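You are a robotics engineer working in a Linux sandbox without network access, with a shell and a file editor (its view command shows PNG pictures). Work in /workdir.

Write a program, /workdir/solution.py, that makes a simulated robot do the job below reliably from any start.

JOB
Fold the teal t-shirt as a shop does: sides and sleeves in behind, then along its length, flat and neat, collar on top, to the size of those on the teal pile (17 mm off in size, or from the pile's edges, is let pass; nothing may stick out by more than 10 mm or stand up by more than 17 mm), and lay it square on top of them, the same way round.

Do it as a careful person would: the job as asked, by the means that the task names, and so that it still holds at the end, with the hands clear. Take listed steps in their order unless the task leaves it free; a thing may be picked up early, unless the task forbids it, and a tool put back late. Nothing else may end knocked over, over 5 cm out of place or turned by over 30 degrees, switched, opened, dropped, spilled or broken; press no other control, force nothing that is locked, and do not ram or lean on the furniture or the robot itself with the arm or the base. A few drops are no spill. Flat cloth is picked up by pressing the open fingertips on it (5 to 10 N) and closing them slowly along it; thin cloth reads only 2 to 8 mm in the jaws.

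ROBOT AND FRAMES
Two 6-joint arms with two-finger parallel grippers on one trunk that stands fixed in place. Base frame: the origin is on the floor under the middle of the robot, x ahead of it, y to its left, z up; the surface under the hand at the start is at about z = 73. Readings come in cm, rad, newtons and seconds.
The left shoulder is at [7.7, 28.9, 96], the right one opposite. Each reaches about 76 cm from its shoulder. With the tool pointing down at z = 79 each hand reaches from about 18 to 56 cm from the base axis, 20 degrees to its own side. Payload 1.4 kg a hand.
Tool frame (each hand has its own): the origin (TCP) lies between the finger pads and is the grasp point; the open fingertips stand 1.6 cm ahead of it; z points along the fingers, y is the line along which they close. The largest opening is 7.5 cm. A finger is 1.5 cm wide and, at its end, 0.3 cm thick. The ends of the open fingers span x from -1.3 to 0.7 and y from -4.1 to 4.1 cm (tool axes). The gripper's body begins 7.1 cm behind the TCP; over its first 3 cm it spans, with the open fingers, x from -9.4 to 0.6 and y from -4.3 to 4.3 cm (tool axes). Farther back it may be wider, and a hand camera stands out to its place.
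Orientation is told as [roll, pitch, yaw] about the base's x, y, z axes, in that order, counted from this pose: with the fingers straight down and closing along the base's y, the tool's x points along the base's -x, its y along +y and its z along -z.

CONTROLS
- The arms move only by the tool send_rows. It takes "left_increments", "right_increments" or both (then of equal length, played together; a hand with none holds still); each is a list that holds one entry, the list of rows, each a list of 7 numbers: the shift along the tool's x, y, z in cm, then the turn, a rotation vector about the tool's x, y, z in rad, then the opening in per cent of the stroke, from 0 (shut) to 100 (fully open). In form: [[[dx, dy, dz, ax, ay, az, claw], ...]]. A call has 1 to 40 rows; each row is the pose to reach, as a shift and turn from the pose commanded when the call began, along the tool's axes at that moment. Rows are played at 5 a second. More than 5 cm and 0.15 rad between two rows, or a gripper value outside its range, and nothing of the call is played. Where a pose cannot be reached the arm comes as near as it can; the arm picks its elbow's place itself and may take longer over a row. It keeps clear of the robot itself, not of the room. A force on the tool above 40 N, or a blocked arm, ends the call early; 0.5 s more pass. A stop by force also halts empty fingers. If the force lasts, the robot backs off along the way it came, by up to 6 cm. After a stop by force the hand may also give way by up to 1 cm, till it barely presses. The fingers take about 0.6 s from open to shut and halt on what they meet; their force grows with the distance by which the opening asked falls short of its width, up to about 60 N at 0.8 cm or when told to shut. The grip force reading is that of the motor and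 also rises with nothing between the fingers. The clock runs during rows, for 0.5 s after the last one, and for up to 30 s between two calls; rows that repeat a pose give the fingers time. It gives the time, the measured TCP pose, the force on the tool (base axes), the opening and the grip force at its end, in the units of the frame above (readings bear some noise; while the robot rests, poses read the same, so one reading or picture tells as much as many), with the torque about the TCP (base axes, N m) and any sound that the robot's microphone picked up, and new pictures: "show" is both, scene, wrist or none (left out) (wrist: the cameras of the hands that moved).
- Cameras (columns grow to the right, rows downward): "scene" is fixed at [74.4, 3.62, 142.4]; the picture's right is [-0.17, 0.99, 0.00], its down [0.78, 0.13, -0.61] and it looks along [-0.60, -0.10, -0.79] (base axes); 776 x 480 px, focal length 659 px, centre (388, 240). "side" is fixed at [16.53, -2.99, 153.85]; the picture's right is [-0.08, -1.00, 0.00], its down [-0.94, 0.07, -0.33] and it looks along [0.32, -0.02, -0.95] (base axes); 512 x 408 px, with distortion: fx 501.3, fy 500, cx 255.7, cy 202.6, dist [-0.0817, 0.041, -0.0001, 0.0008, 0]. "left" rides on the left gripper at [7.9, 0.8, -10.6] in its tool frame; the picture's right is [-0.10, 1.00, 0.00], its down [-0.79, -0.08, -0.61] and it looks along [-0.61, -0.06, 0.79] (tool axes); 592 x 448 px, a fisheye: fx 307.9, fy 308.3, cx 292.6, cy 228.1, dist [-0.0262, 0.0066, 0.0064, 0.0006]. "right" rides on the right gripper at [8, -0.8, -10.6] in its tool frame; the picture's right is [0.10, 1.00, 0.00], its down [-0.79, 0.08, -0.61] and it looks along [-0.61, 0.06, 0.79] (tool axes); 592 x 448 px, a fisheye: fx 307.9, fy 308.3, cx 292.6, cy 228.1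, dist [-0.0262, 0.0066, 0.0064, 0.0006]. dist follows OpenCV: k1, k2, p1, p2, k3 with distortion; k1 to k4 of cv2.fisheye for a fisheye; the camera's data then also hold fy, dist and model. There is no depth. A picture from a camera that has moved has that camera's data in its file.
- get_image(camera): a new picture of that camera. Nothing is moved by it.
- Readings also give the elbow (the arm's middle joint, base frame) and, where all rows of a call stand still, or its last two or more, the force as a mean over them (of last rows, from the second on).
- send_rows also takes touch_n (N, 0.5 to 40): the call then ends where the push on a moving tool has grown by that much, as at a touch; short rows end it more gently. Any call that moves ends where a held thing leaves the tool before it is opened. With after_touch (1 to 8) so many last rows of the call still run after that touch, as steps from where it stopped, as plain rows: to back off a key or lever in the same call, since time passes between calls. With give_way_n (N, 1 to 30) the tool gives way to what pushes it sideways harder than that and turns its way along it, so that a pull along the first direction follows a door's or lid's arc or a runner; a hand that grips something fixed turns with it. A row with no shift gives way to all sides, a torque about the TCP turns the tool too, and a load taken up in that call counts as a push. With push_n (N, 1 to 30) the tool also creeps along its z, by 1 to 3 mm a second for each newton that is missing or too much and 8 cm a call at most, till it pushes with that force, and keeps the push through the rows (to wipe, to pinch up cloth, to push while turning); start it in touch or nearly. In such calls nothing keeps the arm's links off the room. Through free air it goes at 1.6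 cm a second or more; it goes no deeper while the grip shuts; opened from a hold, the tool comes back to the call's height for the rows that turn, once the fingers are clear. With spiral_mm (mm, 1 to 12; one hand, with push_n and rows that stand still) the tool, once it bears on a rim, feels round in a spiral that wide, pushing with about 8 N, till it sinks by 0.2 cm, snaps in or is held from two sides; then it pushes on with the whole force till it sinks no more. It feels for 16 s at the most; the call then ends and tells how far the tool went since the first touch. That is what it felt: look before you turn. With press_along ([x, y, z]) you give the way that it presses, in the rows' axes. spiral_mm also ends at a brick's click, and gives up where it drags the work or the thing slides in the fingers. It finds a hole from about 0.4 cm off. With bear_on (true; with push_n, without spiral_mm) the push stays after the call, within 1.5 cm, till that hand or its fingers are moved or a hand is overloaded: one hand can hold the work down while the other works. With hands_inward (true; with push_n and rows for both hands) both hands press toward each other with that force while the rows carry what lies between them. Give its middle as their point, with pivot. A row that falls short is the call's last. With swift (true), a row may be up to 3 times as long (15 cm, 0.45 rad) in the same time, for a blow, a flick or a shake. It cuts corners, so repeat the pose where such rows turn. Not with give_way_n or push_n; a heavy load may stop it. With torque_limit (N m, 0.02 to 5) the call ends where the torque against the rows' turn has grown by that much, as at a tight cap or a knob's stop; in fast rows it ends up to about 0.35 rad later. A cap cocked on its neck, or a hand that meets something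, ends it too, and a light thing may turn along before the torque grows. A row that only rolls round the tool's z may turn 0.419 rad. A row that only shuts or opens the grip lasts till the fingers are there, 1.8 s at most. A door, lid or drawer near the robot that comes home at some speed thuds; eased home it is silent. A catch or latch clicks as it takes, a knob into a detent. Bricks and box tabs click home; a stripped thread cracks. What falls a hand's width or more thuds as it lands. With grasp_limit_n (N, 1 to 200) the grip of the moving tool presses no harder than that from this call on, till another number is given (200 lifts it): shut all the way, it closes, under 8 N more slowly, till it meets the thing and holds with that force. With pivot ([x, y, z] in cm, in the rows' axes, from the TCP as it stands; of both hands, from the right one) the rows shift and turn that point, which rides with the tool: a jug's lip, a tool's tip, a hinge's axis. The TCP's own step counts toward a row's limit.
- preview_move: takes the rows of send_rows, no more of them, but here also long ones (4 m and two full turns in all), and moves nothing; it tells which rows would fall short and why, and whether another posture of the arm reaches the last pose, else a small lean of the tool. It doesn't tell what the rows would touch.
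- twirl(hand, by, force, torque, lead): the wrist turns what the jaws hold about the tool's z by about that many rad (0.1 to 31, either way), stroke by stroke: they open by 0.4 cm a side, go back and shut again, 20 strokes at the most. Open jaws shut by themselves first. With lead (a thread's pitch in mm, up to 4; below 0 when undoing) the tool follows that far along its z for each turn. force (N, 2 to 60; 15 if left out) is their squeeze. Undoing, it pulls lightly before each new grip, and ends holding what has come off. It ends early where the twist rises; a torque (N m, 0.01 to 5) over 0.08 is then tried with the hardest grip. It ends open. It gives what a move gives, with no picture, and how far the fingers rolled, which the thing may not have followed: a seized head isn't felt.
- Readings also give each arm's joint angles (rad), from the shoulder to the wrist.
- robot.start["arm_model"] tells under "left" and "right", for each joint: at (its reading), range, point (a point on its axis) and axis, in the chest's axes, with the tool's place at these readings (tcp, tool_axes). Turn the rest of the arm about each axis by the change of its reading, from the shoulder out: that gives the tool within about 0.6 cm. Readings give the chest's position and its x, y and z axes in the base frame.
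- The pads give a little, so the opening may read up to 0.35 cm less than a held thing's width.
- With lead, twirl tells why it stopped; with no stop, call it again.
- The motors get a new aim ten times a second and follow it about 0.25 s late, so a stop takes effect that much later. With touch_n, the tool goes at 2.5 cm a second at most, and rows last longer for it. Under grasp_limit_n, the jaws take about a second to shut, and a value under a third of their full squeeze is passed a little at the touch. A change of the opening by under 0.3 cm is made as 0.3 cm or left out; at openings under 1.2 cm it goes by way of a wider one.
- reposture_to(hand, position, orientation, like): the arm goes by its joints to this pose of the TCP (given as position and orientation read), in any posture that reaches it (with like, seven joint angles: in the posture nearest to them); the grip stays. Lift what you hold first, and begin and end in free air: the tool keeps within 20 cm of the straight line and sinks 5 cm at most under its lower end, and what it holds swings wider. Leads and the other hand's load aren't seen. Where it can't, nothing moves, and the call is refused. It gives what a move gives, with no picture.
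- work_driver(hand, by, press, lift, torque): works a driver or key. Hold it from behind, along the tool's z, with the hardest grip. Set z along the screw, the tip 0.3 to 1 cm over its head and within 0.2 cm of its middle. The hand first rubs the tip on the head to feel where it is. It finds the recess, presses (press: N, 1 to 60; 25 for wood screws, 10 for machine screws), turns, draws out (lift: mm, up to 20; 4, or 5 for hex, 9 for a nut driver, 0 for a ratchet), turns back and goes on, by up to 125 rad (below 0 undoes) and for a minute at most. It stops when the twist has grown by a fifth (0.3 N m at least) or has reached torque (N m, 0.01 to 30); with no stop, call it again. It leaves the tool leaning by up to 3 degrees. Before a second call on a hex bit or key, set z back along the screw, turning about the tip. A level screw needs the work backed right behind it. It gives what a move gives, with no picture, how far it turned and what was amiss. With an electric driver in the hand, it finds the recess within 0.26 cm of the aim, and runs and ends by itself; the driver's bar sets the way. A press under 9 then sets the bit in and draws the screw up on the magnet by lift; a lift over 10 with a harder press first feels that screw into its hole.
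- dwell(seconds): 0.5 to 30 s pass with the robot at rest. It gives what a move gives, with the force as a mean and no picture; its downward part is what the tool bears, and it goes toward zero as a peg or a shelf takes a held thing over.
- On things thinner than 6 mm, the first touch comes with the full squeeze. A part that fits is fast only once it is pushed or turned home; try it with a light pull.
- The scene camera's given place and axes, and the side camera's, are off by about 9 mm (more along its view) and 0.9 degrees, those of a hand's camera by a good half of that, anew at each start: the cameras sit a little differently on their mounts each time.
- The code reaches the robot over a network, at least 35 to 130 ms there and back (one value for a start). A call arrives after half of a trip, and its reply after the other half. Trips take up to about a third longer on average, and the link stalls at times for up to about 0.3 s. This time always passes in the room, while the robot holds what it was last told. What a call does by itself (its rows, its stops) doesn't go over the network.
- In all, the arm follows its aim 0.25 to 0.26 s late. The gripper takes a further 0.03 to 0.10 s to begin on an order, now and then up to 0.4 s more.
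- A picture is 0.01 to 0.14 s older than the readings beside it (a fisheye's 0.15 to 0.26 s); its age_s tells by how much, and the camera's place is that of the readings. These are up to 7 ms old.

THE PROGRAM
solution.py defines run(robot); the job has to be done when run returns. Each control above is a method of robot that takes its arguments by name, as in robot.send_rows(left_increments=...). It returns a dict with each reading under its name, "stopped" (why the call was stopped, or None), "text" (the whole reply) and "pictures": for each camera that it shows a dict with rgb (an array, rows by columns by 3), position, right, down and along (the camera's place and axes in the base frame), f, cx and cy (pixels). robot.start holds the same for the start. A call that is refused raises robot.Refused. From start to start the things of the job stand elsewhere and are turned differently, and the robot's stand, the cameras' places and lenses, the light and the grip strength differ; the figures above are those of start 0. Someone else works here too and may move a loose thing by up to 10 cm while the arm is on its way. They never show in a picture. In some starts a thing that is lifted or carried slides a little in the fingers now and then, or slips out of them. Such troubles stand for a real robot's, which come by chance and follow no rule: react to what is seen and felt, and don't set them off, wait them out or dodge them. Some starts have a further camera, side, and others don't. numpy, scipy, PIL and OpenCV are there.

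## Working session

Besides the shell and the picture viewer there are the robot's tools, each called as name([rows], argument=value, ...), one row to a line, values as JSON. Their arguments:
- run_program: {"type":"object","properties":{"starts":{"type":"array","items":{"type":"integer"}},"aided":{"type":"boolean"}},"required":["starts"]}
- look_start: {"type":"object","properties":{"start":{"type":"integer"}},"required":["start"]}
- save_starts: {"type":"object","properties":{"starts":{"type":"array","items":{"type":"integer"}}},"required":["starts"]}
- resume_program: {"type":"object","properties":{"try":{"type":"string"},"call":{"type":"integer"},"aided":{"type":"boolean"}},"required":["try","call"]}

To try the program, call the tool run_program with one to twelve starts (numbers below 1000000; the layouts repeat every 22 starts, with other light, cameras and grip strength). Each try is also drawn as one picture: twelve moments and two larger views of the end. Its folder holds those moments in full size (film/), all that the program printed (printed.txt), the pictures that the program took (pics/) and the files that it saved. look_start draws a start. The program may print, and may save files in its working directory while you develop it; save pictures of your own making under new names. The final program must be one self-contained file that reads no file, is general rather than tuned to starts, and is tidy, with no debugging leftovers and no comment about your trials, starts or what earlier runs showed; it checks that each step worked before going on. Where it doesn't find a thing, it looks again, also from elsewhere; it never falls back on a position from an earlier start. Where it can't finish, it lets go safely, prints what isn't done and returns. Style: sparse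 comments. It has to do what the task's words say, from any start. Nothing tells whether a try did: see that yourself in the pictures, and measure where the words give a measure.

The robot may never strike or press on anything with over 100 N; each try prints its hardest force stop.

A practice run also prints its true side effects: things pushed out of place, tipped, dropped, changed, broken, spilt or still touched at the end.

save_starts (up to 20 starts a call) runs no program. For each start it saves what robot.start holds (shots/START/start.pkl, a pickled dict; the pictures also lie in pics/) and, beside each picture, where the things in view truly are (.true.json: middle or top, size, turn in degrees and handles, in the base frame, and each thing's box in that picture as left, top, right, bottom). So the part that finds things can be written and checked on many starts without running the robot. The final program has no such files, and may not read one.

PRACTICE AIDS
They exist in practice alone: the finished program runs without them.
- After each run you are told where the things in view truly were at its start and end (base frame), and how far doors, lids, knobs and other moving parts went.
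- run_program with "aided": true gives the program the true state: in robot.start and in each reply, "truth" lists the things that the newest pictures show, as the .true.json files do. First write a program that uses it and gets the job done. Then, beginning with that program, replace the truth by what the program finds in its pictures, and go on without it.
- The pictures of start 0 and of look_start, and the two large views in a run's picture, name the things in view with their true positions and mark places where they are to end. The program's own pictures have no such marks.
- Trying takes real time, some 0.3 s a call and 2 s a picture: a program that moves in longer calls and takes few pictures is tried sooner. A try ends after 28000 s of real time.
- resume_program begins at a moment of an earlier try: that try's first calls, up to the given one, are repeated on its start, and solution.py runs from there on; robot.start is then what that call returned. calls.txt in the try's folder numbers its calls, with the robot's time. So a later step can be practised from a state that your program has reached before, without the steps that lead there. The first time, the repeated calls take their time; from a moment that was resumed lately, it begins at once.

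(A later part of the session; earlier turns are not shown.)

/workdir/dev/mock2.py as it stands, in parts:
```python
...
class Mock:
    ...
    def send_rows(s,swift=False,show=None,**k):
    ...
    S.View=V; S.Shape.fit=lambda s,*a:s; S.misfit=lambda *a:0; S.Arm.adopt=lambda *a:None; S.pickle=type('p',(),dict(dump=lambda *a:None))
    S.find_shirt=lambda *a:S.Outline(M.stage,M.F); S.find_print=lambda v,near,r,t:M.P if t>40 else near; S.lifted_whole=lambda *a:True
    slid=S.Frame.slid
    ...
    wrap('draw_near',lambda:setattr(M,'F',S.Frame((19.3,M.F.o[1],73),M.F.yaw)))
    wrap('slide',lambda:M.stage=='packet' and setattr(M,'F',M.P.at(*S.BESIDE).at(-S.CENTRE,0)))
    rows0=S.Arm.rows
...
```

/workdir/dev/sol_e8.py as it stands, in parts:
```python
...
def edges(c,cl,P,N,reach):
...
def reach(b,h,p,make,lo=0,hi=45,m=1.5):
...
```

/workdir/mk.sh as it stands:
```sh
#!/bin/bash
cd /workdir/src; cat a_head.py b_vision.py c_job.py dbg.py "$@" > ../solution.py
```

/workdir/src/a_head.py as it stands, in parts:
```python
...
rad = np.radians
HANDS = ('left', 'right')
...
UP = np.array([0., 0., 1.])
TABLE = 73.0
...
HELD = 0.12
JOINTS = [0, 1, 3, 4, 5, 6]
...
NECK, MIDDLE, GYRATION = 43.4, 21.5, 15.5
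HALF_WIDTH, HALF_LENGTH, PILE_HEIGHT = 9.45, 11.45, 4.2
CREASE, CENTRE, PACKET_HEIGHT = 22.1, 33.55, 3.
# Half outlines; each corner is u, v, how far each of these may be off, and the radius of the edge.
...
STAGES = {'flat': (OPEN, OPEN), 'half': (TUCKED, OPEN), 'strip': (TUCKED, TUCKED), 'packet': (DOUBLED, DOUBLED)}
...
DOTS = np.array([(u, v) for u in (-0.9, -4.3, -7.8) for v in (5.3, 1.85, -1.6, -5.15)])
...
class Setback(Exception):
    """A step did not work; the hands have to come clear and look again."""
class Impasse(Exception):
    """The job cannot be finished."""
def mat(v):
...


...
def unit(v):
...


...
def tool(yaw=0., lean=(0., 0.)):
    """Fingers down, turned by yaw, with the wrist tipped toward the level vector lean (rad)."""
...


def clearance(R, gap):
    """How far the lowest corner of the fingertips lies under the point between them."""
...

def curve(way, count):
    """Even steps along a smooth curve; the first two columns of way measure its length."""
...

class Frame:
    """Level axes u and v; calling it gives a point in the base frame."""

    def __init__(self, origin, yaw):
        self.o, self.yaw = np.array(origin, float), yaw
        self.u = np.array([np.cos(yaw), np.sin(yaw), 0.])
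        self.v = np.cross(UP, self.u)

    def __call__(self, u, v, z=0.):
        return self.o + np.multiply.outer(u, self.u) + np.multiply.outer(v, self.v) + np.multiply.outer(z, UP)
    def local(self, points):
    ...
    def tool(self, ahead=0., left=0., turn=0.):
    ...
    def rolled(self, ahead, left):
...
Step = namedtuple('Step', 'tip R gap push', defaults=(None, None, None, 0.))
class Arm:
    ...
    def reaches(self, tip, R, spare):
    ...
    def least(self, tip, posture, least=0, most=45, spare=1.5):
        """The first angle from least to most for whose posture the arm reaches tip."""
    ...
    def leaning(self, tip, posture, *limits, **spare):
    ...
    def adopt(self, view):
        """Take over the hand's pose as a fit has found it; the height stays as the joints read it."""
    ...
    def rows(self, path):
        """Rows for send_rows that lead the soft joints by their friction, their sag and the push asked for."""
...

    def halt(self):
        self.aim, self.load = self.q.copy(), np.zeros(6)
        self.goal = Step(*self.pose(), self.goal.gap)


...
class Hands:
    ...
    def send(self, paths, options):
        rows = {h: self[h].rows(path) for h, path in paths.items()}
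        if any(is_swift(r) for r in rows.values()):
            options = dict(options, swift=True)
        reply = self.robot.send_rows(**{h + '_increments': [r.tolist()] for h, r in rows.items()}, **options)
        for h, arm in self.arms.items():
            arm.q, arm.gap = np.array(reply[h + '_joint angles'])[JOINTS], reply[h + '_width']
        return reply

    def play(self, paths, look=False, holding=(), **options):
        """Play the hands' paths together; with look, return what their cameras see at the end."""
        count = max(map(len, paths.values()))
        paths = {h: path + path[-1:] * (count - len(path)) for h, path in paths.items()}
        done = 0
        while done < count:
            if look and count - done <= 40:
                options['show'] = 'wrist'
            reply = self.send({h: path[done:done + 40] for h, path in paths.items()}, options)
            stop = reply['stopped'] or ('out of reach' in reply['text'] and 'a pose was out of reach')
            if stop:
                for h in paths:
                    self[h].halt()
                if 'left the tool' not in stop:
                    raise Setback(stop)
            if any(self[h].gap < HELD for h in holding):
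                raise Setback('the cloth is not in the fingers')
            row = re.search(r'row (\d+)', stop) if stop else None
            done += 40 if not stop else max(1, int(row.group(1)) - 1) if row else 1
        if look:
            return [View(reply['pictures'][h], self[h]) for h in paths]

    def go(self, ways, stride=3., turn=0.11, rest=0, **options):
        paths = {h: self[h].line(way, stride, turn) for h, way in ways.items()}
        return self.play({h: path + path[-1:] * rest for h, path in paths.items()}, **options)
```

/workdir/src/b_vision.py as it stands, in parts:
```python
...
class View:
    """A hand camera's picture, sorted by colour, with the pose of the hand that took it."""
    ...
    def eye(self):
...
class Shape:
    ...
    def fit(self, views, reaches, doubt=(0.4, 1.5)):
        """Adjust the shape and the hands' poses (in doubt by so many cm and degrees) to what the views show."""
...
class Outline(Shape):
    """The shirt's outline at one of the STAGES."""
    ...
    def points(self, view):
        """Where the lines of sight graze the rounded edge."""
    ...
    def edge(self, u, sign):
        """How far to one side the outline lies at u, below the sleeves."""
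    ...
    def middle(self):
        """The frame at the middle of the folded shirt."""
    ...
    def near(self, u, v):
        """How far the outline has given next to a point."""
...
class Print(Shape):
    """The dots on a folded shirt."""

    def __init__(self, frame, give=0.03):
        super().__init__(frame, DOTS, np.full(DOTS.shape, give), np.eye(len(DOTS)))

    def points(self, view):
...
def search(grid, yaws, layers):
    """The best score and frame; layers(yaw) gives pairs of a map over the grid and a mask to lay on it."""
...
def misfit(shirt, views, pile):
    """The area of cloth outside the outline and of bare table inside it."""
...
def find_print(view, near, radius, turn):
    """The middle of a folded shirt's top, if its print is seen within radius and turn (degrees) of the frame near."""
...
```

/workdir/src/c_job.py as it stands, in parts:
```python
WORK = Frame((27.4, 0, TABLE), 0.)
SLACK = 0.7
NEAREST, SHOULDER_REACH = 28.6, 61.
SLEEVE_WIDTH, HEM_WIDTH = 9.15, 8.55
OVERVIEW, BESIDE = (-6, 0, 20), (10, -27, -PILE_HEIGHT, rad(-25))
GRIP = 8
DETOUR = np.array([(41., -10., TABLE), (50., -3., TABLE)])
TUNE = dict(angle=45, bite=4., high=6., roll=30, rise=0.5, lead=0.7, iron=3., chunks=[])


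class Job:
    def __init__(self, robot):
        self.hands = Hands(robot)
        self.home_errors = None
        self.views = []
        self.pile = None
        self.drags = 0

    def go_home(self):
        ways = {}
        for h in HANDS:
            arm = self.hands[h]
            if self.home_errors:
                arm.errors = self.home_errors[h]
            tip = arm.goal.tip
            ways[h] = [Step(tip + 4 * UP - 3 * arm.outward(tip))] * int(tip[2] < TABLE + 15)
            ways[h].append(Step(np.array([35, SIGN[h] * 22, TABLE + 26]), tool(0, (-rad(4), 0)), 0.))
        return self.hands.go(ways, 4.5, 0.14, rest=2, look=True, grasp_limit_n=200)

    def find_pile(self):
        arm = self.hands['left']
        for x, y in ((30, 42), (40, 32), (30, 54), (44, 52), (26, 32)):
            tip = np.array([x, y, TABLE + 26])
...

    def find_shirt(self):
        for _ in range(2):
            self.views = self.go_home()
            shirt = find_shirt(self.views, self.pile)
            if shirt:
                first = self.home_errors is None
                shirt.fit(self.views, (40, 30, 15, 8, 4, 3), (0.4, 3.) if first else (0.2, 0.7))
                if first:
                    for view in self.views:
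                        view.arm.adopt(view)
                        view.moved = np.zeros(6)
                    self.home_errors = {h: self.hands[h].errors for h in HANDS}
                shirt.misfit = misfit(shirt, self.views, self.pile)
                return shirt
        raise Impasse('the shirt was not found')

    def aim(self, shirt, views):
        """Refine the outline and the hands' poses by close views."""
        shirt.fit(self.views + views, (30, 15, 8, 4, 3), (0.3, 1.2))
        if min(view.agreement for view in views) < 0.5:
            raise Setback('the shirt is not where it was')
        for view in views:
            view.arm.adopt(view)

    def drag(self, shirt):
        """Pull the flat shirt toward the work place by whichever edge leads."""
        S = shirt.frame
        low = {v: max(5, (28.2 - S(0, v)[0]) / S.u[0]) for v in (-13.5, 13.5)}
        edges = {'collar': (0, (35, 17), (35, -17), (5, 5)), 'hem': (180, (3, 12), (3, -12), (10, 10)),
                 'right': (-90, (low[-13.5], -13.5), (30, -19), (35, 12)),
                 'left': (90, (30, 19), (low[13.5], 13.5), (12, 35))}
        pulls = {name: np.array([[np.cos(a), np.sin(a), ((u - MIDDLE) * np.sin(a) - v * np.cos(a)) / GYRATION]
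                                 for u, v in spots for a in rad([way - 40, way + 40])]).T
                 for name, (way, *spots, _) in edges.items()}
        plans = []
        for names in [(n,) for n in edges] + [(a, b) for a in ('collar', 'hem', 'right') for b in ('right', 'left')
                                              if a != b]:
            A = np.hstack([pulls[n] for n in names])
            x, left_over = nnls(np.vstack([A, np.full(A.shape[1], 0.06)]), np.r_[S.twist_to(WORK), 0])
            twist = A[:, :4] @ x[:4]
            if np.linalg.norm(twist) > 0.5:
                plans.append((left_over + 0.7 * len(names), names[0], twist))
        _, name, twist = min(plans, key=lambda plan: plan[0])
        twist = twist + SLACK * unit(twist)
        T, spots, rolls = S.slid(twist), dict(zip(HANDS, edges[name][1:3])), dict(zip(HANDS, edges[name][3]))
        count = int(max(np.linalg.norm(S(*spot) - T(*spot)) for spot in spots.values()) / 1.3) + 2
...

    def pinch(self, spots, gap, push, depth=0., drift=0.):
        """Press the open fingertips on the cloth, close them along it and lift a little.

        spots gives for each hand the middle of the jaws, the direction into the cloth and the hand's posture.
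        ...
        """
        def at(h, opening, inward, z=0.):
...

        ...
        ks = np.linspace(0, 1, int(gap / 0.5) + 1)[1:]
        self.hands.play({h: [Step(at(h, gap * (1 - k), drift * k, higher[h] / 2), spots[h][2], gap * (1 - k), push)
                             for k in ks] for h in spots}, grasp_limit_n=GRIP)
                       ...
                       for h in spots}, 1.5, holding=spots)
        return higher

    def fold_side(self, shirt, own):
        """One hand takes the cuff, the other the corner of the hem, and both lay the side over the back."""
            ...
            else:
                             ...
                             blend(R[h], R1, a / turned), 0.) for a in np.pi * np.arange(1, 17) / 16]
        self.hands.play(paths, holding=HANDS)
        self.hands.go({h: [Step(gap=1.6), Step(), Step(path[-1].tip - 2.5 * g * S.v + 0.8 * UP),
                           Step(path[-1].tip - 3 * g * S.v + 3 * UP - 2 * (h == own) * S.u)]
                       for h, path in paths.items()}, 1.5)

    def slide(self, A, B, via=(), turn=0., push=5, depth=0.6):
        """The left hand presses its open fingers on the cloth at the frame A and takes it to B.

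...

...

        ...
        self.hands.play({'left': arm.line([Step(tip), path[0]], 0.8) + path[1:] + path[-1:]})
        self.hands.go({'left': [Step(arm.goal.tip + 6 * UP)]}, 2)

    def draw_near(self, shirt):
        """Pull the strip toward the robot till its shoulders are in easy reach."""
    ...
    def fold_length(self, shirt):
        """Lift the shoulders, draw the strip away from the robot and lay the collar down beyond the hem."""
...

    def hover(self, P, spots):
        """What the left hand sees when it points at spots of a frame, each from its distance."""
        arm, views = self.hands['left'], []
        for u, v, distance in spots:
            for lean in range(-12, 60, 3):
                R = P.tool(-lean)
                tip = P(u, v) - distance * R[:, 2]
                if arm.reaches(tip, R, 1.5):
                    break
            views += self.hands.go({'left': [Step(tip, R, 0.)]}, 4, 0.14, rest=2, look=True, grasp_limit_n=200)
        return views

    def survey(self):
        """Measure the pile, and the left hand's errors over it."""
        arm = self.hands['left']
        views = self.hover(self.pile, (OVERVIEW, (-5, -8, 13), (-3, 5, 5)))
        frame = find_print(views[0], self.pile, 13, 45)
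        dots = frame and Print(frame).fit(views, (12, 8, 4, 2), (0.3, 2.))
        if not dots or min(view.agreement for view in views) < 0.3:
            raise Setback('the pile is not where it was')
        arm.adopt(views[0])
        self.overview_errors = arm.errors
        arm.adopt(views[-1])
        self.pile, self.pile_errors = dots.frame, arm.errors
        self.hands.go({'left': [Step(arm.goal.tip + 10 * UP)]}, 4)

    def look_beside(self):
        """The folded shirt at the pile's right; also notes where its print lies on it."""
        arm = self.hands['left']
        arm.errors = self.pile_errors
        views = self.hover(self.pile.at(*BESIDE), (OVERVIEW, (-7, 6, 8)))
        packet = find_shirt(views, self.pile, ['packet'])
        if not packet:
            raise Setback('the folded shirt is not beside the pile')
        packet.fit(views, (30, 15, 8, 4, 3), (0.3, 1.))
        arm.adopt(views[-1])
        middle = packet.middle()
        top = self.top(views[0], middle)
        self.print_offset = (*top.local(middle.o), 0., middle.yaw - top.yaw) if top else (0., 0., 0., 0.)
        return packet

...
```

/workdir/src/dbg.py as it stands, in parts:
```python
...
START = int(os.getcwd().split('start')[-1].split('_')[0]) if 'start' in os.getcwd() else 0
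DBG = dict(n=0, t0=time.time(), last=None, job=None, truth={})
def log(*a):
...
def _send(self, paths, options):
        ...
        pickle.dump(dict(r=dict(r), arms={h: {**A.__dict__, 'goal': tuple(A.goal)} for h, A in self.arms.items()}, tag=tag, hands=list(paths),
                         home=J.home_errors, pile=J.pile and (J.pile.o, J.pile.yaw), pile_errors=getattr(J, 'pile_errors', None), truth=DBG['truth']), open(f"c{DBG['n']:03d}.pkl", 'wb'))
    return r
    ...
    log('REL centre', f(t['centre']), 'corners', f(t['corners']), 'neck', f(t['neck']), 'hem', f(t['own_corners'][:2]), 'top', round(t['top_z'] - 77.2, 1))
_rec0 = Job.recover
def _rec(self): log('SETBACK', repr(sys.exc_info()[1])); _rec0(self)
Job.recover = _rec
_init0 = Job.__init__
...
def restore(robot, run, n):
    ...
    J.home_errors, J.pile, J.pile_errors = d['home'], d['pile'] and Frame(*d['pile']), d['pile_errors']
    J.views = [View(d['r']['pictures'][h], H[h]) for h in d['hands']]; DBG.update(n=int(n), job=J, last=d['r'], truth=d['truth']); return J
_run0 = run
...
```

```bash
cd /workdir; cp src/a_head.py dev/a_head_034.py; cp src/b_vision.py dev/b_vision_034.py; cp src/c_job.py dev/c_job_034.py
grep -h misfit runs/03[14]_*/log.txt | awk '{print $2}' | sort -n | uniq -c | tail -8
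python3 - <<'E'
import re
p='/workdir/src/a_head.py'; s=open(p).read()
s=s.replace('''CREASE, CENTRE, PACKET_HEIGHT = 22.1, 33.55, 3.''','''CREASE, CENTRE, PACKET_HEIGHT, PACKET_GYRATION = 22.1, 33.55, 3., 8.''')
s=s.replace('''class Frame:
''','''def pulls(spots, ways, gyration):
    """How sliding cloth shifts and turns (times its gyration) when spots off its middle are pulled in these ways."""
    return np.array([[np.cos(a), np.sin(a), (u * np.sin(a) - v * np.cos(a)) / gyration]
                     for u, v in spots for a in rad(ways)]).T


def trail(points, yaw, spot):
    """The yaw at which a folded shirt ends up when a spot off its middle is drawn along the points."""
    for du, dv in np.diff(points, axis=0):
        u, v, _ = mat(yaw * UP) @ [*spot, 0]
        yaw += (u * dv - v * du) / (u * u + v * v + PACKET_GYRATION ** 2)
    return yaw


class Frame:
''',1)
s=s.replace('''    def halt(self):''','''    def back(self, distance):
        return Step(self.goal.tip - distance * self.goal.R[:, 2])

    def halt(self):''')
old=s[s.index('        reply = self.robot.send_rows('):s.index('    def go(self, ways')]
new='''        try:
            reply = self.robot.send_rows(**{h + '_increments': [r.tolist()] for h, r in rows.items()}, **options)
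        except self.robot.Refused as refusal:
            reply = {**self.robot.dwell(seconds=0.5), 'stopped': str(refusal)}
        for h, arm in self.arms.items():
            arm.q, arm.gap = np.array(reply[h + '_joint angles'])[JOINTS], reply[h + '_width']
        return reply

    def play(self, paths, look=False, holding=(), burst=20, **options):
        """Play the hands' paths together, burst rows a call at most; with look, return their views at the end."""
        count = max(map(len, paths.values()))
        paths = {h: path + path[-1:] * (count - len(path)) for h, path in paths.items()}
        done, burst = 0, int(np.ceil(count / np.ceil(count / burst)))
        while done < count:
            if look and count - done <= burst:
                options['show'] = 'wrist'
            reply = self.send({h: path[done:done + burst] for h, path in paths.items()}, options)
            stop = reply['stopped'] or ('out of reach' in reply['text'] and 'a pose was out of reach')
            if stop:
                for h in paths:
                    self[h].halt()
                if 'left the tool' not in stop:
                    raise Setback(stop)
            if any(self[h].gap < HELD for h in holding):
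                raise Setback('the cloth is not in the fingers')
            row = re.search(r'row (\\d+)', stop) if stop else None
            done += burst if not stop else max(1, int(row.group(1)) - 1) if row else 1
        if look:
            return [View(reply['pictures'][h], self[h]) for h in paths]

'''
s=s.replace(old,new); open(p,'w').write(s)

p='/workdir/src/b_vision.py'; s=open(p).read()
s=s.replace('''    def __init__(self, frame, give=0.03):
        super().__init__(frame, DOTS, np.full(DOTS.shape, give), np.eye(len(DOTS)))''','''    def __init__(self, frame):
        super().__init__(frame, DOTS, np.full(DOTS.shape, 0.03), np.eye(len(DOTS)))''')
open(p,'w').write(s)

p='/workdir/src/c_job.py'; s=open(p).read()
head='''WORK = Frame((27.4, 0, TABLE), 0.)
NEAREST, SHOULDER_REACH = 28.6, 61.
SLEEVE_WIDTH, HEM_WIDTH = 8.9, 8.55
DETOUR = np.array([(41., -10., TABLE), (50., -3., TABLE)])
OVERVIEW = (-6, 0, 20)
GRIP, SLACK, BITE = 8, 0.7, 4.
TOW_LEAD, TOW_SWING, TOW_HEIGHT, TOW_ROLL = np.array([-0.7, 1.05]), rad(0), 6., 18
TOLERANCE, SQUARE = 1.7, 1.3


class Job:
    def __init__(self, robot):
        self.hands = Hands(robot)
        self.pile = self.home_errors = self.overview_errors = self.pile_errors = None
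        self.views = []
        self.drags = self.tugs = 0
        self.towed = False

'''
s=head+s[s.index('    def go_home'):]
s=s.replace('''        return self.hands.go(ways, 4.5, 0.14, rest=2, look=True, grasp_limit_n=200)

    def find_pile(self):
        arm = self.hands['left']
''','''        return self.hands.go(ways, 4.5, 0.14, rest=2, look=True, grasp_limit_n=200)

    def find_pile(self):
        arm = self.hands['left']
''')
old=s[s.index('    def find_shirt(self):'):s.index('    def aim(self')]
s=s.replace(old,'''    def find_shirt(self, stages=STAGES):
        """The shirt as both hands see it from home; the first fit also finds the errors of their readings."""
        self.views = self.go_home()
        shirt = find_shirt(self.views, self.pile, stages)
        if not shirt:
            raise Setback('the shirt was not found')
        first = self.home_errors is None
        shirt.fit(self.views, (40, 30, 15, 8, 4, 3), (0.4, 3.) if first else (0.2, 0.7))
        if misfit(shirt, self.views, self.pile) > 40:
            raise Setback('the shirt does not lie flat and neat')
        if first:
            for view in self.views:
                view.arm.adopt(view)
                view.moved = np.zeros(6)
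            self.home_errors = {h: self.hands[h].errors for h in HANDS}
        return shirt

''')
old=s[s.index('        pulls = {name:'):s.index('        plans = []')]
s=s.replace(old,'''        moves = {name: pulls(np.subtract(spots, (MIDDLE, 0)), (way - 40, way + 40), GYRATION)
                 for name, (way, *spots, _) in edges.items()}
''').replace('np.hstack([pulls[n] for n in names])','np.hstack([moves[n] for n in names])')
s=s.replace('def pinch(self, spots, gap, push, depth=0., drift=0.):','def pinch(self, spots, gap, push, depth=0.):')
old=s[s.index('        self.hands.play({h: [Step(at(h, gap * (1 - k), drift'):s.index('        return higher')]
s=s.replace(old,'''        self.hands.play({h: [Step(at(h, gap * (1 - k), 0, higher[h] / 2), spots[h][2], gap * (1 - k), push)
                             for k in ks] for h in spots}, burst=3, grasp_limit_n=GRIP)
        self.hands.go({h: [Step(at(h, 0, 0.6, 0.6 + higher[h])), Step(at(h, 0, 1, 1.2 + higher[h]))]
                       for h in spots}, 1.5, holding=spots)
''')
s=s.replace('''        self.hands.play(paths, holding=HANDS)
''','''        try:
            self.hands.play(paths, holding=HANDS)
        except Setback:
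            lost = min(range(16), key=lambda i: np.linalg.norm(paths[own][i].tip - self.hands[own].goal.tip))
            self.hands.play({h: path[lost::-1] for h, path in paths.items()})
            raise
''')
s=s.replace("self.hands.go({'left': [Step(arm.goal.tip + 6 * UP)]}, 2)","self.hands.go({'left': [arm.back(7)]}, 2)")
s=s[:s.index('    def hover(self')]+'''    def hover(self, P, spots):
        """What the left hand sees when it points at spots of a frame, each from its distance."""
        arm, views = self.hands['left'], []
        for u, v, distance in spots:
            for lean in range(-12, 60, 3):
                R = P.tool(-lean)
                tip = P(u, v) - distance * R[:, 2]
                if arm.reaches(tip, R, 1.5):
                    break
            views += self.hands.go({'left': [Step(tip, R, 0.)]}, 4, 0.14, rest=4, look=True, grasp_limit_n=200)
        return views

    def survey(self):
        """Measure the pile, and the left hand's errors over it."""
        arm = self.hands['left']
        views = self.hover(self.pile, (OVERVIEW, (-5, -8, 13), (-3, 5, 5)))
        frame = find_print(views[0], self.pile, 13, 45)
        dots = frame and Print(frame).fit(views, (12, 8, 4, 2), (0.3, 2.))
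        if not dots or min(view.agreement for view in views) < 0.3:
            raise Setback('the pile is not where it was')
        arm.adopt(views[0])
        self.overview_errors = arm.errors
        arm.adopt(views[-1])
        self.pile, self.pile_errors = dots.frame, arm.errors
        self.hands.go({'left': [arm.back(8)]}, 4)

    def beside(self):
        """Where the folded shirt waits for the tow: off the pile's far right corner, within reach."""
        places = [self.pile.at(u, -27.3, -PILE_HEIGHT, rad(-25)) for u in range(10, 2, -1)]
        return next((B for B in places if self.hands['left'].reaches(B.o, B.tool(-30), 2)), places[-1])

    def bring_beside(self, packet):
        """Slide the folded shirt to its place beside the pile; on the way it is turned round."""
        A, B = packet.middle(), self.beside()
        A = Frame(A.o, B.yaw + (A.yaw - B.yaw + 1.5 * np.pi) % (2 * np.pi) - 1.5 * np.pi)
        via, turn = (DETOUR, 35) if abs(A.yaw - B.yaw) > 1 else ([B(-4, -3)], 0)
        self.slide(A.at(-1.5, 0), B.at(-1.5, 0), via, turn, 4.5)
        self.towed = False
        self.survey()

    def look_beside(self):
        """The folded shirt, if the left hand sees it clearly on the table beside the pile."""
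        arm = self.hands['left']
        for _ in range(2):
            arm.errors = self.pile_errors
            views = self.hover(self.beside(), (OVERVIEW, (-7, 6, 8)))
            packet = find_shirt(views, self.pile, ['packet'])
            if packet and packet.fit(views, (30, 15, 8, 4, 3), (0.3, 1.)) and views[0].agreement > 0.5:
                arm.adopt(views[-1])
                return packet

    def scoop(self, pin, side, lean):
        """One finger pins the folded shirt at the frame pin while the other heaps its edge up from one side."""
        def step(opening, z=0.1, push=0.):
            tilt = np.arcsin(0.5 / max(opening, 2.))
            R = pin.rolled(-lean, side * np.degrees(tilt))
            return Step(pin(0, side * opening / 2 * np.cos(tilt), clearance(R, opening) + z), R, opening, push)

        gap = BITE + 1
        self.hands.go({'left': [step(gap, 8), step(gap, 4)]}, 4, 0.14)
        self.hands.go({'left': [step(gap, 1.2), step(gap), step(gap, push=6)]}, 0.7, grasp_limit_n=GRIP)
        path = [step(opening, push=6) for opening in np.linspace(gap, 1.4, 9)[1:]]
        self.hands.play({'left': path + path[-1:] + [step(1., push=6)._replace(gap=0.)] * 3}, burst=6,
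                        grasp_limit_n=GRIP)
        self.hands.go({'left': [step(1., 1.7)._replace(gap=0.)]}, 1., holding=['left'])

    def corner(self, packet, side):
        """Where to pin an end of the crease, at which both halves join, with the jaws along the diagonal."""
        return Frame(packet.frame(*packet.corners[side]), packet.middle().yaw + side * np.pi / 4).at(0, -side * BITE)

    def draw(self, pin, side, keys):
        """Take a corner along keys: u, v and z on the pile, and the hand's turn and roll in degrees."""
        arm, P = self.hands['left'], self.pile

        def step(u, v, z, turn, roll, lean):
            return Step(P(u, v, z), P.at(0, 0, 0, rad(side * 45 + turn)).rolled(-lean, side * roll), 0.)

        lean = max(arm.least(P(*key[:3]), lambda t: step(*key, t).R, -6, 36) for key in keys)
        self.scoop(pin, side, lean)
        arm.errors, self.towed = self.pile_errors, True
        count = 4 + int(0.75 * np.linalg.norm(np.diff(keys, axis=0)[:, :2], axis=1).sum())
        self.hands.play({'left': [step(*key, lean) for key in curve(keys, count)]}, holding=['left'])
        # The jaws open away from the inner finger, which then strokes the heaped edge flat.
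        tip = arm.goal.tip + 1.5 * unit(side * P.v - P.u)
        self.hands.go({'left': [Step(tip, gap=4.), Step(), Step(tip + 2.5 * side * P.v + 0.7 * UP),
                                Step(tip + 2.5 * side * P.v + 8 * UP)]}, 1.2)

    def tow(self, packet):
        """Draw the folded shirt onto the pile. It trails like a cart, so the way bulges till it ends square."""
        P, S, pin = self.pile, packet.middle(), self.corner(packet, 1)
        spot = S.local(pin(0, 0.5))
        u, v = spot + TOW_LEAD

        def keys(bulge):
            return [(*P.local(pin.o), 2.5 - PILE_HEIGHT, np.degrees(S.yaw - P.yaw), 14),
                    (7 + 0.7 * bulge, -9, TOW_HEIGHT - 2, -41, TOW_ROLL),
                    (5 + 0.7 * bulge, v - 6.7 + 0.7 * bulge, TOW_HEIGHT, -37, TOW_ROLL),
                    (0.3 * bulge, v - 2 + 0.7 * bulge, TOW_HEIGHT - 0.5, -22, TOW_ROLL),
                    (u + 3.5, v - 0.5 + 0.25 * bulge, 3.4, -8, TOW_ROLL / 3), (u, v, 1.7, 0, 0)]

        self.draw(pin, 1, min(map(keys, np.arange(-2, 4, 0.1)),
                              key=lambda way: abs(trail(curve(way, 60)[:, :2], S.yaw - P.yaw, spot) - TOW_SWING)))

    def look_on_pile(self):
        """The outline of the shirt on the pile; its print shows that it lies face up and the right way round."""
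        arm = self.hands['left']
        arm.errors = self.overview_errors
        view, = self.hover(self.pile, [OVERVIEW])
        arm.errors = self.pile_errors
        top = find_print(view, self.pile.at(0, 0, PACKET_HEIGHT), 14, 45)
        packet = top and Outline('packet', top.at(-CENTRE, 0, -PACKET_HEIGHT)).fit([view], (15, 8, 4, 3), (0.01, 0.03))
        if not packet or view.agreement < 0.5:
            raise Setback('the shirt does not lie flat on the pile')
        return packet

    def tug(self, packet):
        """Pull a shirt that lies off the pile's middle by the end of its crease that helps more, if one does."""
        P, S, plans = self.pile, packet.middle(), []
        want = np.r_[S.local(P.o), PACKET_GYRATION * (P.yaw - S.yaw)]
        for side in (1, -1):
            A = pulls([S.local(self.corner(packet, side).o)], (65 * side, 205 * side), PACKET_GYRATION)
            x, left_over = nnls(A, want)
            plans.append((left_over, side, A @ x))
        left_over, side, twist = min(plans, key=lambda plan: plan[0])
        if np.linalg.norm(want) < SQUARE or left_over > 0.7 * np.linalg.norm(want):
            return False
        pin, T = self.corner(packet, side), S.at(*twist[:2], 0, twist[2] / PACKET_GYRATION)
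        start, end = P.local(pin.o), P.local(T(*S.local(pin.o)))
        held, turns = P.local(pin(0, 0.5 * side)), np.degrees([S.yaw - P.yaw, T.yaw - P.yaw])
        move = end - start + SLACK * unit(end - start)
        self.tugs += 1
        self.draw(pin, side, [(*held, 2.5, turns[0], 14), (*held + move / 2, 3, turns.mean(), 7),
                              (*held + move, 1.7, turns[1], 0)])
        return True

    def pat(self, spots):
        arm, P, gap = self.hands['left'], self.pile, 5.5
        for u, v in spots:
            R = arm.leaning(P(u, v, 8), lambda t: P.tool(-t), -12, 36)
            tip = P(u, v, 1 + clearance(R, gap))
            self.hands.go({'left': [Step(tip + 6 * UP, R, gap)]}, 4, 0.14)
            self.hands.go({'left': [Step(tip), Step(push=2.), Step(push=2.), Step(tip + 6 * UP)]}, 1.2)

    def fold(self):
        """Take the next step of the folding; true once the folded shirt has been sent to the pile."""
        shirt = self.find_shirt()
        if shirt.stage == 'flat':
            off = shirt.frame.o - WORK.o
            if self.drags < 5 and (not -1.1 < off[0] < 2 or abs(off[1]) > 2 or abs(shirt.frame.yaw) > rad(3)):
                self.drags += 1
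                self.drag(shirt)
            else:
                self.fold_side(shirt, 'left')
        elif shirt.stage == 'half':
            self.fold_side(shirt, 'right')
        elif shirt.stage == 'strip' and shirt.frame(42.5, 0)[0] > SHOULDER_REACH + 1.8:
            self.draw_near(shirt)
        elif shirt.stage == 'strip':
            self.fold_length(shirt)
        else:
            self.find_pile()
            self.bring_beside(shirt)
            return True

    def stack(self):
        """Take the next step toward the top of the pile; true once the shirt has left the table."""
        packet = self.look_beside()
        if not packet and self.towed:
            return True
        if packet:
            A, B = packet.middle(), self.beside()
            clear = self.pile.local(packet.frame(*packet.corners.T))[:, 1].max() < -HALF_WIDTH - 2
            if clear and np.linalg.norm(A.o - B.o) < 4 and A.u @ B.u > np.cos(rad(20)):
                self.tow(packet)
                return True
        self.bring_beside(packet or self.find_shirt(['packet']))

    def square(self):
        return self.tugs > 2 or not self.tug(self.look_on_pile())

    def check(self):
        corners = self.look_on_pile()
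        corners = self.pile.local(corners.frame(*corners.corners.T))
        off = np.abs(np.r_[-corners.min(0), corners.max(0)] - [HALF_LENGTH, HALF_WIDTH] * 2).max()
        if off > TOLERANCE + 0.4:
            raise Impasse(f'the shirt lies on the pile, but an edge is {10 * off:.0f} mm off')
        return True

    def let_go(self):
        self.hands.go({h: [Step(gap=2.5), Step(), self.hands[h].back(5)] for h in HANDS}, 1.5)

    def persist(self, step, tries, task):
        """Repeat a step till it returns true; after a setback the hands let go first."""
        setbacks = []
        for _ in range(tries):
            try:
                if step():
                    return
            except Setback as setback:
                setbacks.append(setback)
                if len(setbacks) > 3:
                    break
                self.let_go()
        raise Impasse(f'the shirt is not {task}' + (f' ({setbacks[-1]})' if setbacks else ''))

    def do(self):
        self.find_pile()
        self.persist(self.fold, 14, 'folded')
        self.persist(self.stack, 6, 'on the pile')
        self.persist(self.square, 6, 'square on the pile')
        self.pat([(-9.3, 4.7), (-9.3, -4.7), (0, 0)])
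        self.persist(self.check, 2, 'flat on the pile')


def run(robot):
    job = Job(robot)
    try:
        job.do()
        print('The shirt is folded and lies on the pile.')
    except (Impasse, Setback) as trouble:
        print('Not done:', trouble)
    try:
        job.let_go()
        job.go_home()
    except Setback as trouble:
        print('The hands are not back home:', trouble)
'''
open(p,'w').write(s)
E
cat > /tmp/cal.py <<'E'
import sys; sys.path[:0]=['/workdir']
exec(open('/workdir/src/a_head.py').read())
spot=np.array((-8.3,7.1)); u,v=spot+[-0.7,0.21]
def old(s): return [s,(7,-9),(5,0.5),(0,v-2),(u+3.5,v-0.5),(u,v)]
for s in ((6.8,-16.9),(5.5,-16.9),(2,-17)): print(s,np.degrees(trail(curve(old(s),60),rad(-31),spot)))
u,v=spot+[-0.7,1.05]
def new(s,b): return [s,(7+.7*b,-9),(5+.7*b,v-6.7+.7*b),(.3*b,v-2+.7*b),(u+3.5,v-0.5+.25*b),(u,v)]
for s in ((6.8,-16.9),(2,-17)): print(s,[round(float(np.degrees(trail(curve(new(s,b),60),rad(-31),spot))),1) for b in (0,1,2,3,4)])
E
python3 /tmp/cal.py
```

```text
    145 0.0
      1 0.25
      1 0.5
      1 0.75
      1 8.25
      1 51.5
(6.8, -16.9) -3.9623632674941653
(5.5, -16.9) -4.712114937110397
(2, -17) -6.886435671514028
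(6.8, -16.9) [-4.1, -2.0, 0.2, 2.5, 4.8]
(2, -17) [-6.9, -4.7, -2.4, -0.1, 2.4]
```

```bash
cd /workdir; sed -i 's/TOW_ROLL = np.array(\[-0.7, 1.05\]), rad(0), 6., 18/TOW_ROLL = np.array([-0.7, 1.05]), rad(-1), 6., 18/' src/c_job.py
python3 - <<'E'
p='/workdir/src/dbg.py'; s=open(p).read()
s=s.replace("_rec0 = Job.recover\ndef _rec(self): log('SETBACK', repr(sys.exc_info()[1])); _rec0(self)\nJob.recover = _rec","_rec0 = Job.let_go\ndef _rec(self):\n    if sys.exc_info()[1]: log('SETBACK', repr(sys.exc_info()[1]))\n    _rec0(self)\nJob.let_go = _rec")
s=s.replace("    J.views = [View","    J.overview_errors = d.get('overview'); J.drags = J.tugs = 0; J.towed = False\n    J.views = [View").replace("truth=DBG['truth']), open","overview=J.overview_errors, truth=DBG['truth']), open")
open(p,'w').write(s)
p='/workdir/dev/mock2.py'; s=open(p).read()
s=s.replace("M.P.at(*S.BESIDE).at(-S.CENTRE,0)","S.DBG['job'].beside().at(0.5,0,0,-0.1).at(-S.CENTRE,0)").replace("S.find_print=lambda v,near,r,t:M.P if t>40 else near","S.find_print=lambda v,near,r,t:near.at(0.5,[-1.5,1.5][n%2],0,0.02) if r==14 else M.P")
s=s.replace("S.find_shirt=lambda *a:S.Outline(M.stage,M.F)","S.find_shirt=lambda *a:S.Outline(M.stage,M.F)")
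open(p,'w').write(s)
E
cat > src/x11.py <<'E'


def note(J, packet, tag):
    P = J.pile; M = packet.middle(); C = P.local(packet.frame(*packet.corners.T))
    log('PLACED', tag, P.local(M.o), np.degrees(M.yaw - P.yaw).round(1), 'edges', np.r_[-C.min(0), C.max(0)] - [HALF_LENGTH, HALF_WIDTH] * 2); rel()
_look0 = Job.look_on_pile
def _look(self):
    try: packet = _look0(self)
    except Setback: rel(); raise
    note(self, packet, DBG.get('tag')); return packet
Job.look_on_pile = _look
_draw0 = Job.draw
def _draw(self, pin, side, keys):
    DBG['tag'] = 'tow' if len(keys) > 3 else 'tug'; log('TUG' if len(keys) == 3 else 'WAY', side, np.array(keys)[:, :2].round(1).tolist()); _draw0(self, pin, side, keys)
Job.draw = _draw
_tow0 = Job.tow
def _tow(self, packet):
    P = self.pile; S = packet.middle(); log('GRIP', P.local(S.o), np.degrees(S.yaw - P.yaw).round(1), 'w', [round(float(packet.edge(u, 1) + packet.edge(u, -1)), 1) for u in (23, 32, 42)]); _tow0(self, packet)
Job.tow = _tow
_pat0 = Job.pat
def _pat(self, spots):
    groups = [spots[:2], spots[2:]] if START % 2 else [spots[2:], spots[:2]]
    for i, g in enumerate(groups):
        _pat0(self, g); DBG['tag'] = 'pat-crease' if len(g) == 2 else 'pat-middle'
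        if i == 0: self.look_on_pile()
Job.pat = _pat
SQUARE = 0.9
def mock_patch(M):
    global rel
    rel = lambda: None
E
cat > dev/sum.sh <<'E'
#!/bin/bash
for d in $(ls -d /workdir/runs/$1_* | sort -t t -k3 -n); do echo "== $(basename $d) $(head -c 200 $d/printed.txt | tr '\n' ' ')"; grep -e '^GRIP' -e '^PLACED' -e '^TUG' -e '^REL' -e SETBACK -e Error -e '^NOTE' $d/log.txt | cut -c1-260 | sed -e 's/corners.*neck/neck/' -e 's/hem.*top/top/' | sed -z 's/\nREL/ |/g'; done
E
./mk.sh x11.py; (python3 dev/mock2.py q 0 1 2 3 4 5 6 7 8 9 10 > /tmp/m1.txt 2>&1 & python3 dev/mock2.py q 11 12 13 14 15 16 17 18 19 20 21 > /tmp/m2.txt 2>&1; wait); cat /tmp/m1.txt /tmp/m2.txt | grep -v -e ^PLACED -e ^TUG -e ^WAY -e ^GRIP -e 'The shirt is' | cut -c1-150
```

```text
== 0 #93 go_home t=217.2
#7 pinch t=20.8 gap 2.6 at 0/10 stand 0.6 elbow 37
#8 pinch t=22.0 gap 4.6 at 0/3 stand 0.6 elbow 40
#9 pinch t=23.2 gap 4.6 at 0/3 stand 0.6 elbow 40
#10 pinch t=24.4 gap 4.6 at 0/3 stand 0.6 elbow 40
#34 pinch t=76.4 gap 0.9 at 2/3 stand 31.8 swift elbow 56
#35 fold_length t=80.4 gap 0.7 at 0/17 stand 27.2 swift elbow 68
#92 let_go t=215.4 gap 51.0 at 6/7 stand 15.6 elbow 71 lean 6
== 1 #94 go_home t=220.0
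#34 pinch t=78.4 gap 0.9 at 2/3 stand 31.7 swift elbow 53
#35 fold_length t=82.4 gap 0.7 at 0/17 stand 27.2 swift elbow 66
#50 survey t=121.6 gap 51.6 at 2/3 stand 15.7 elbow 43 lean 7
== 2 #94 go_home t=219.8
#34 pinch t=77.2 gap 0.9 at 2/3 stand 31.7 swift elbow 55
#35 fold_length t=81.2 gap 0.7 at 0/17 stand 27.2 swift elbow 68
#93 let_go t=217.8 gap 51.2 at 6/7 stand 15.7 elbow 79 lean 10
== 3 #93 go_home t=218.2
#6 fold_side t=19.4 gap 1.3 at 15/18 stand 1.3 swift elbow 37
#7 pinch t=21.8 gap 2.1 at 0/9 stand 0.7 elbow 40
#8 pinch t=23.0 gap 3.8 at 0/3 stand 0.7 elbow 43
#9 pinch t=24.2 gap 3.8 at 0/3 stand 0.7 elbow 43
#10 pinch t=25.4 gap 3.8 at 0/3 stand 0.7 elbow 43
#11 pinch t=26.4 gap 0.8 at 1/2 stand 2.0 swift elbow 41
#34 pinch t=77.4 gap 0.9 at 2/3 stand 31.6 swift elbow 54
#35 fold_length t=81.4 gap 0.7 at 0/17 stand 27.2 swift elbow 67
#92 let_go t=216.4 gap 49.2 at 5/7 stand 15.7 elbow 90 lean 12
== 4 #98 go_home t=233.0
#9 fold_side t=27.6 gap 1.0 at 15/18 stand 1.3 swift elbow 35
#10 pinch t=30.0 gap 1.8 at 0/9 stand 0.7 elbow 38
#11 pinch t=31.2 gap 3.5 at 0/3 stand 0.7 elbow 41
#12 pinch t=32.4 gap 3.5 at 0/3 stand 0.7 elbow 41
#13 pinch t=33.6 gap 3.5 at 0/3 stand 0.7 elbow 41
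#14 pinch t=34.6 gap 0.5 at 1/2 stand 2.0 swift elbow 41
#37 pinch t=85.6 gap 0.9 at 2/3 stand 31.4 swift elbow 53
#38 fold_length t=89.6 gap 0.7 at 0/17 stand 27.1 swift elbow 66
== 5 #94 go_home t=220.0
#34 pinch t=76.2 gap 0.9 at 2/3 stand 32.0 swift elbow 55
#35 fold_length t=80.2 gap 0.7 at 0/17 stand 27.3 swift elbow 67
== 6 #94 go_home t=218.0
#16 pinch t=40.0 gap 2.1 at 0/9 stand 0.5 elbow 38
#17 pinch t=41.2 gap 3.8 at 0/3 stand 0.5 elbow 42
#18 pinch t=42.4 gap 3.8 at 0/3 stand 0.5 elbow 42
#19 pinch t=43.6 gap 3.8 at 0/3 stand 0.5 elbow 42
#20 pinch t=44.6 gap 1.0 at 1/2 stand 1.9 swift elbow 43
#34 pinch t=75.8 gap 0.9 at 2/3 stand 31.6 swift elbow 55
#35 fold_length t=79.8 gap 0.7 at 0/17 stand 27.2 swift elbow 67
#50 survey t=119.6 gap 51.7 at 2/3 stand 15.7 elbow 45 lean 7
== 7 #94 go_home t=216.6
#34 pinch t=74.0 gap 0.9 at 2/3 stand 32.0 swift elbow 56
#35 fold_length t=78.0 gap 0.7 at 0/17 stand 27.3 swift elbow 68
#45 slide t=108.4 gap 33.1 at 0/14 stand 15.7 elbow 23
#93 let_go t=214.8 gap 51.5 at 0/7 stand 15.7 elbow 61 lean 6
== 8 #93 go_home t=217.4
#7 pinch t=21.8 gap 2.8 at 0/10 stand 0.8 elbow 40
#8 pinch t=23.0 gap 4.8 at 0/3 stand 0.8 elbow 44
#9 pinch t=24.2 gap 4.8 at 0/3 stand 0.8 elbow 44
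#10 pinch t=25.4 gap 4.8 at 0/3 stand 0.8 elbow 44
#34 pinch t=77.6 gap 0.9 at 2/3 stand 32.0 swift elbow 55
#35 fold_length t=81.6 gap 0.7 at 0/17 stand 27.3 swift elbow 67
#92 let_go t=215.6 gap 49.2 at 5/7 stand 15.7 elbow 80 lean 7
== 9 #94 go_home t=220.2
#16 pinch t=41.2 gap 2.7 at 0/10 stand 0.8 elbow 40
#17 pinch t=42.4 gap 4.8 at 0/3 stand 0.8 elbow 43
#18 pinch t=43.6 gap 4.8 at 0/3 stand 0.8 elbow 43
#19 pinch t=44.8 gap 4.8 at 0/3 stand 0.8 elbow 43
#34 pinch t=77.0 gap 0.9 at 2/3 stand 32.0 swift elbow 55
#35 fold_length t=81.0 gap 0.7 at 0/17 stand 27.3 swift elbow 67
#60 draw t=146.6 gap 52.7 at 0/14 stand 0.7 elbow 100
#93 let_go t=218.0 gap 51.0 at 6/7 stand 15.7 elbow 85 lean 11
== 10 #94 go_home t=221.8
#34 pinch t=76.6 gap 0.9 at 2/3 stand 31.9 swift elbow 55
#35 fold_length t=80.6 gap 0.7 at 0/17 stand 27.3 swift elbow 67
#68 draw t=165.0 gap 52.7 at 0/14 stand 8.7 elbow 24 lean 20
#76 draw t=181.8 gap 52.7 at 0/14 stand 8.7 elbow 24 lean 20
#84 draw t=198.6 gap 52.7 at 0/14 stand 8.7 elbow 24 lean 20
#85 pat t=200.4 gap 52.2 at 5/6 stand 14.7 swift elbow 24 lean 29
== 11 #94 go_home t=220.6
#7 pinch t=20.2 gap 2.3 at 0/10 stand 0.8 elbow 37
#8 pinch t=21.4 gap 4.3 at 0/3 stand 0.8 elbow 40
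#9 pinch t=22.6 gap 4.3 at 0/3 stand 0.8 elbow 40
#10 pinch t=23.8 gap 4.3 at 0/3 stand 0.8 elbow 40
#34 pinch t=75.8 gap 0.9 at 2/3 stand 31.6 swift elbow 55
#35 fold_length t=79.8 gap 0.7 at 0/17 stand 27.2 swift elbow 68
== 12 #94 go_home t=220.4
#16 pinch t=40.6 gap 2.8 at 0/10 stand 0.6 elbow 40
#17 pinch t=41.8 gap 4.9 at 0/3 stand 0.6 elbow 43
#18 pinch t=43.0 gap 4.9 at 0/3 stand 0.6 elbow 43
#19 pinch t=44.2 gap 4.9 at 0/3 stand 0.5 elbow 43
#34 pinch t=76.2 gap 0.9 at 2/3 stand 32.0 swift elbow 56
#35 fold_length t=80.2 gap 0.7 at 0/17 stand 27.3 swift elbow 68
== 13 #94 go_home t=219.2
#6 fold_side t=17.0 gap 1.4 at 15/18 stand 2.2 swift elbow 36
#11 pinch t=24.2 gap 1.2 at 1/2 stand 2.8 swift elbow 39
#34 pinch t=75.6 gap 0.9 at 2/3 stand 31.7 swift elbow 54
#35 fold_length t=79.6 gap 0.7 at 0/17 stand 27.2 swift elbow 67
#45 slide t=110.8 gap 34.8 at 0/16 stand 15.7 elbow 23
#46 slide t=112.2 gap 44.3 at 3/4 stand 15.7 elbow 26
#93 let_go t=217.4 gap 51.6 at 0/7 stand 15.7 elbow 68 lean 7
== 14 #93 go_home t=218.8
#34 pinch t=77.4 gap 0.9 at 2/3 stand 31.7 swift elbow 55
#35 fold_length t=81.4 gap 0.7 at 0/17 stand 27.2 swift elbow 68
== 15 #94 go_home t=219.2
#34 pinch t=76.8 gap 0.9 at 2/3 stand 32.0 swift elbow 56
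#35 fold_length t=80.8 gap 0.7 at 0/17 stand 27.3 swift elbow 68
== 16 #93 go_home t=217.0
#34 pinch t=76.0 gap 0.9 at 2/3 stand 32.0 swift elbow 56
#35 fold_length t=80.0 gap 0.7 at 0/17 stand 27.3 swift elbow 68
#92 let_go t=215.2 gap 49.6 at 6/7 stand 15.7 elbow 86 lean 9
== 17 #94 go_home t=222.4
#16 pinch t=41.2 gap 2.6 at 0/10 stand 0.7 elbow 38
#17 pinch t=42.4 gap 4.7 at 0/3 stand 0.7 elbow 42
#18 pinch t=43.6 gap 4.7 at 0/3 stand 0.7 elbow 42
#19 pinch t=44.8 gap 4.7 at 0/3 stand 0.7 elbow 42
#34 pinch t=76.8 gap 0.9 at 2/3 stand 31.9 swift elbow 56
#35 fold_length t=80.8 gap 0.7 at 0/17 stand 27.3 swift elbow 68
#43 slide t=104.0 gap 13.8 at 11/17 stand 12.6 elbow 29
#44 slide t=108.0 gap 17.8 at 0/17 stand 15.7 elbow 31
== 18 #94 go_home t=219.4
#34 pinch t=75.8 gap 0.9 at 2/3 stand 31.9 swift elbow 56
#35 fold_length t=79.8 gap 0.7 at 0/17 stand 27.3 swift elbow 68
#43 slide t=102.8 gap 14.2 at 11/16 stand 12.6 elbow 30
#50 survey t=120.0 gap 51.7 at 1/2 stand 15.7 swift elbow 41 lean 6
#68 draw t=163.0 gap 52.3 at 0/14 stand 14.7 elbow 26
#76 draw t=179.8 gap 52.3 at 0/14 stand 14.7 elbow 26
#84 draw t=196.6 gap 52.3 at 0/14 stand 14.7 elbow 26
#93 let_go t=217.0 gap 52.0 at 6/7 stand 15.7 elbow 64 lean 6
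== 19 #94 go_home t=221.0
#34 pinch t=76.6 gap 0.9 at 2/3 stand 31.8 swift elbow 54
#35 fold_length t=80.6 gap 0.7 at 0/17 stand 27.2 swift elbow 66
#59 draw t=144.0 gap 52.4 at 0/16 stand -0.3 elbow 58
#60 draw t=147.4 gap 52.7 at 0/14 stand -1.4 elbow 105
#93 let_go t=218.8 gap 52.2 at 6/7 stand 15.7 elbow 78 lean 8
== 20 #94 go_home t=219.0
#7 pinch t=20.2 gap 2.3 at 0/10 stand 0.8 elbow 37
#8 pinch t=21.4 gap 4.3 at 0/3 stand 0.8 elbow 40
#9 pinch t=22.6 gap 4.4 at 0/3 stand 0.8 elbow 40
#10 pinch t=23.8 gap 4.4 at 0/3 stand 0.8 elbow 40
#34 pinch t=75.8 gap 0.9 at 2/3 stand 31.6 swift elbow 55
#35 fold_length t=79.8 gap 0.7 at 0/17 stand 27.1 swift elbow 68
#93 let_go t=217.0 gap 51.5 at 6/7 stand 15.7 elbow 78 lean 8
== 21 #94 go_home t=220.0
#7 pinch t=20.4 gap 2.5 at 0/10 stand 0.7 elbow 38
#8 pinch t=21.6 gap 4.6 at 0/3 stand 0.7 elbow 42
#9 pinch t=22.8 gap 4.6 at 0/3 stand 0.7 elbow 42
#10 pinch t=24.0 gap 4.6 at 0/3 stand 0.7 elbow 42
#34 pinch t=76.0 gap 0.9 at 2/3 stand 31.8 swift elbow 56
#35 fold_length t=80.0 gap 0.7 at 0/17 stand 27.2 swift elbow 68
```

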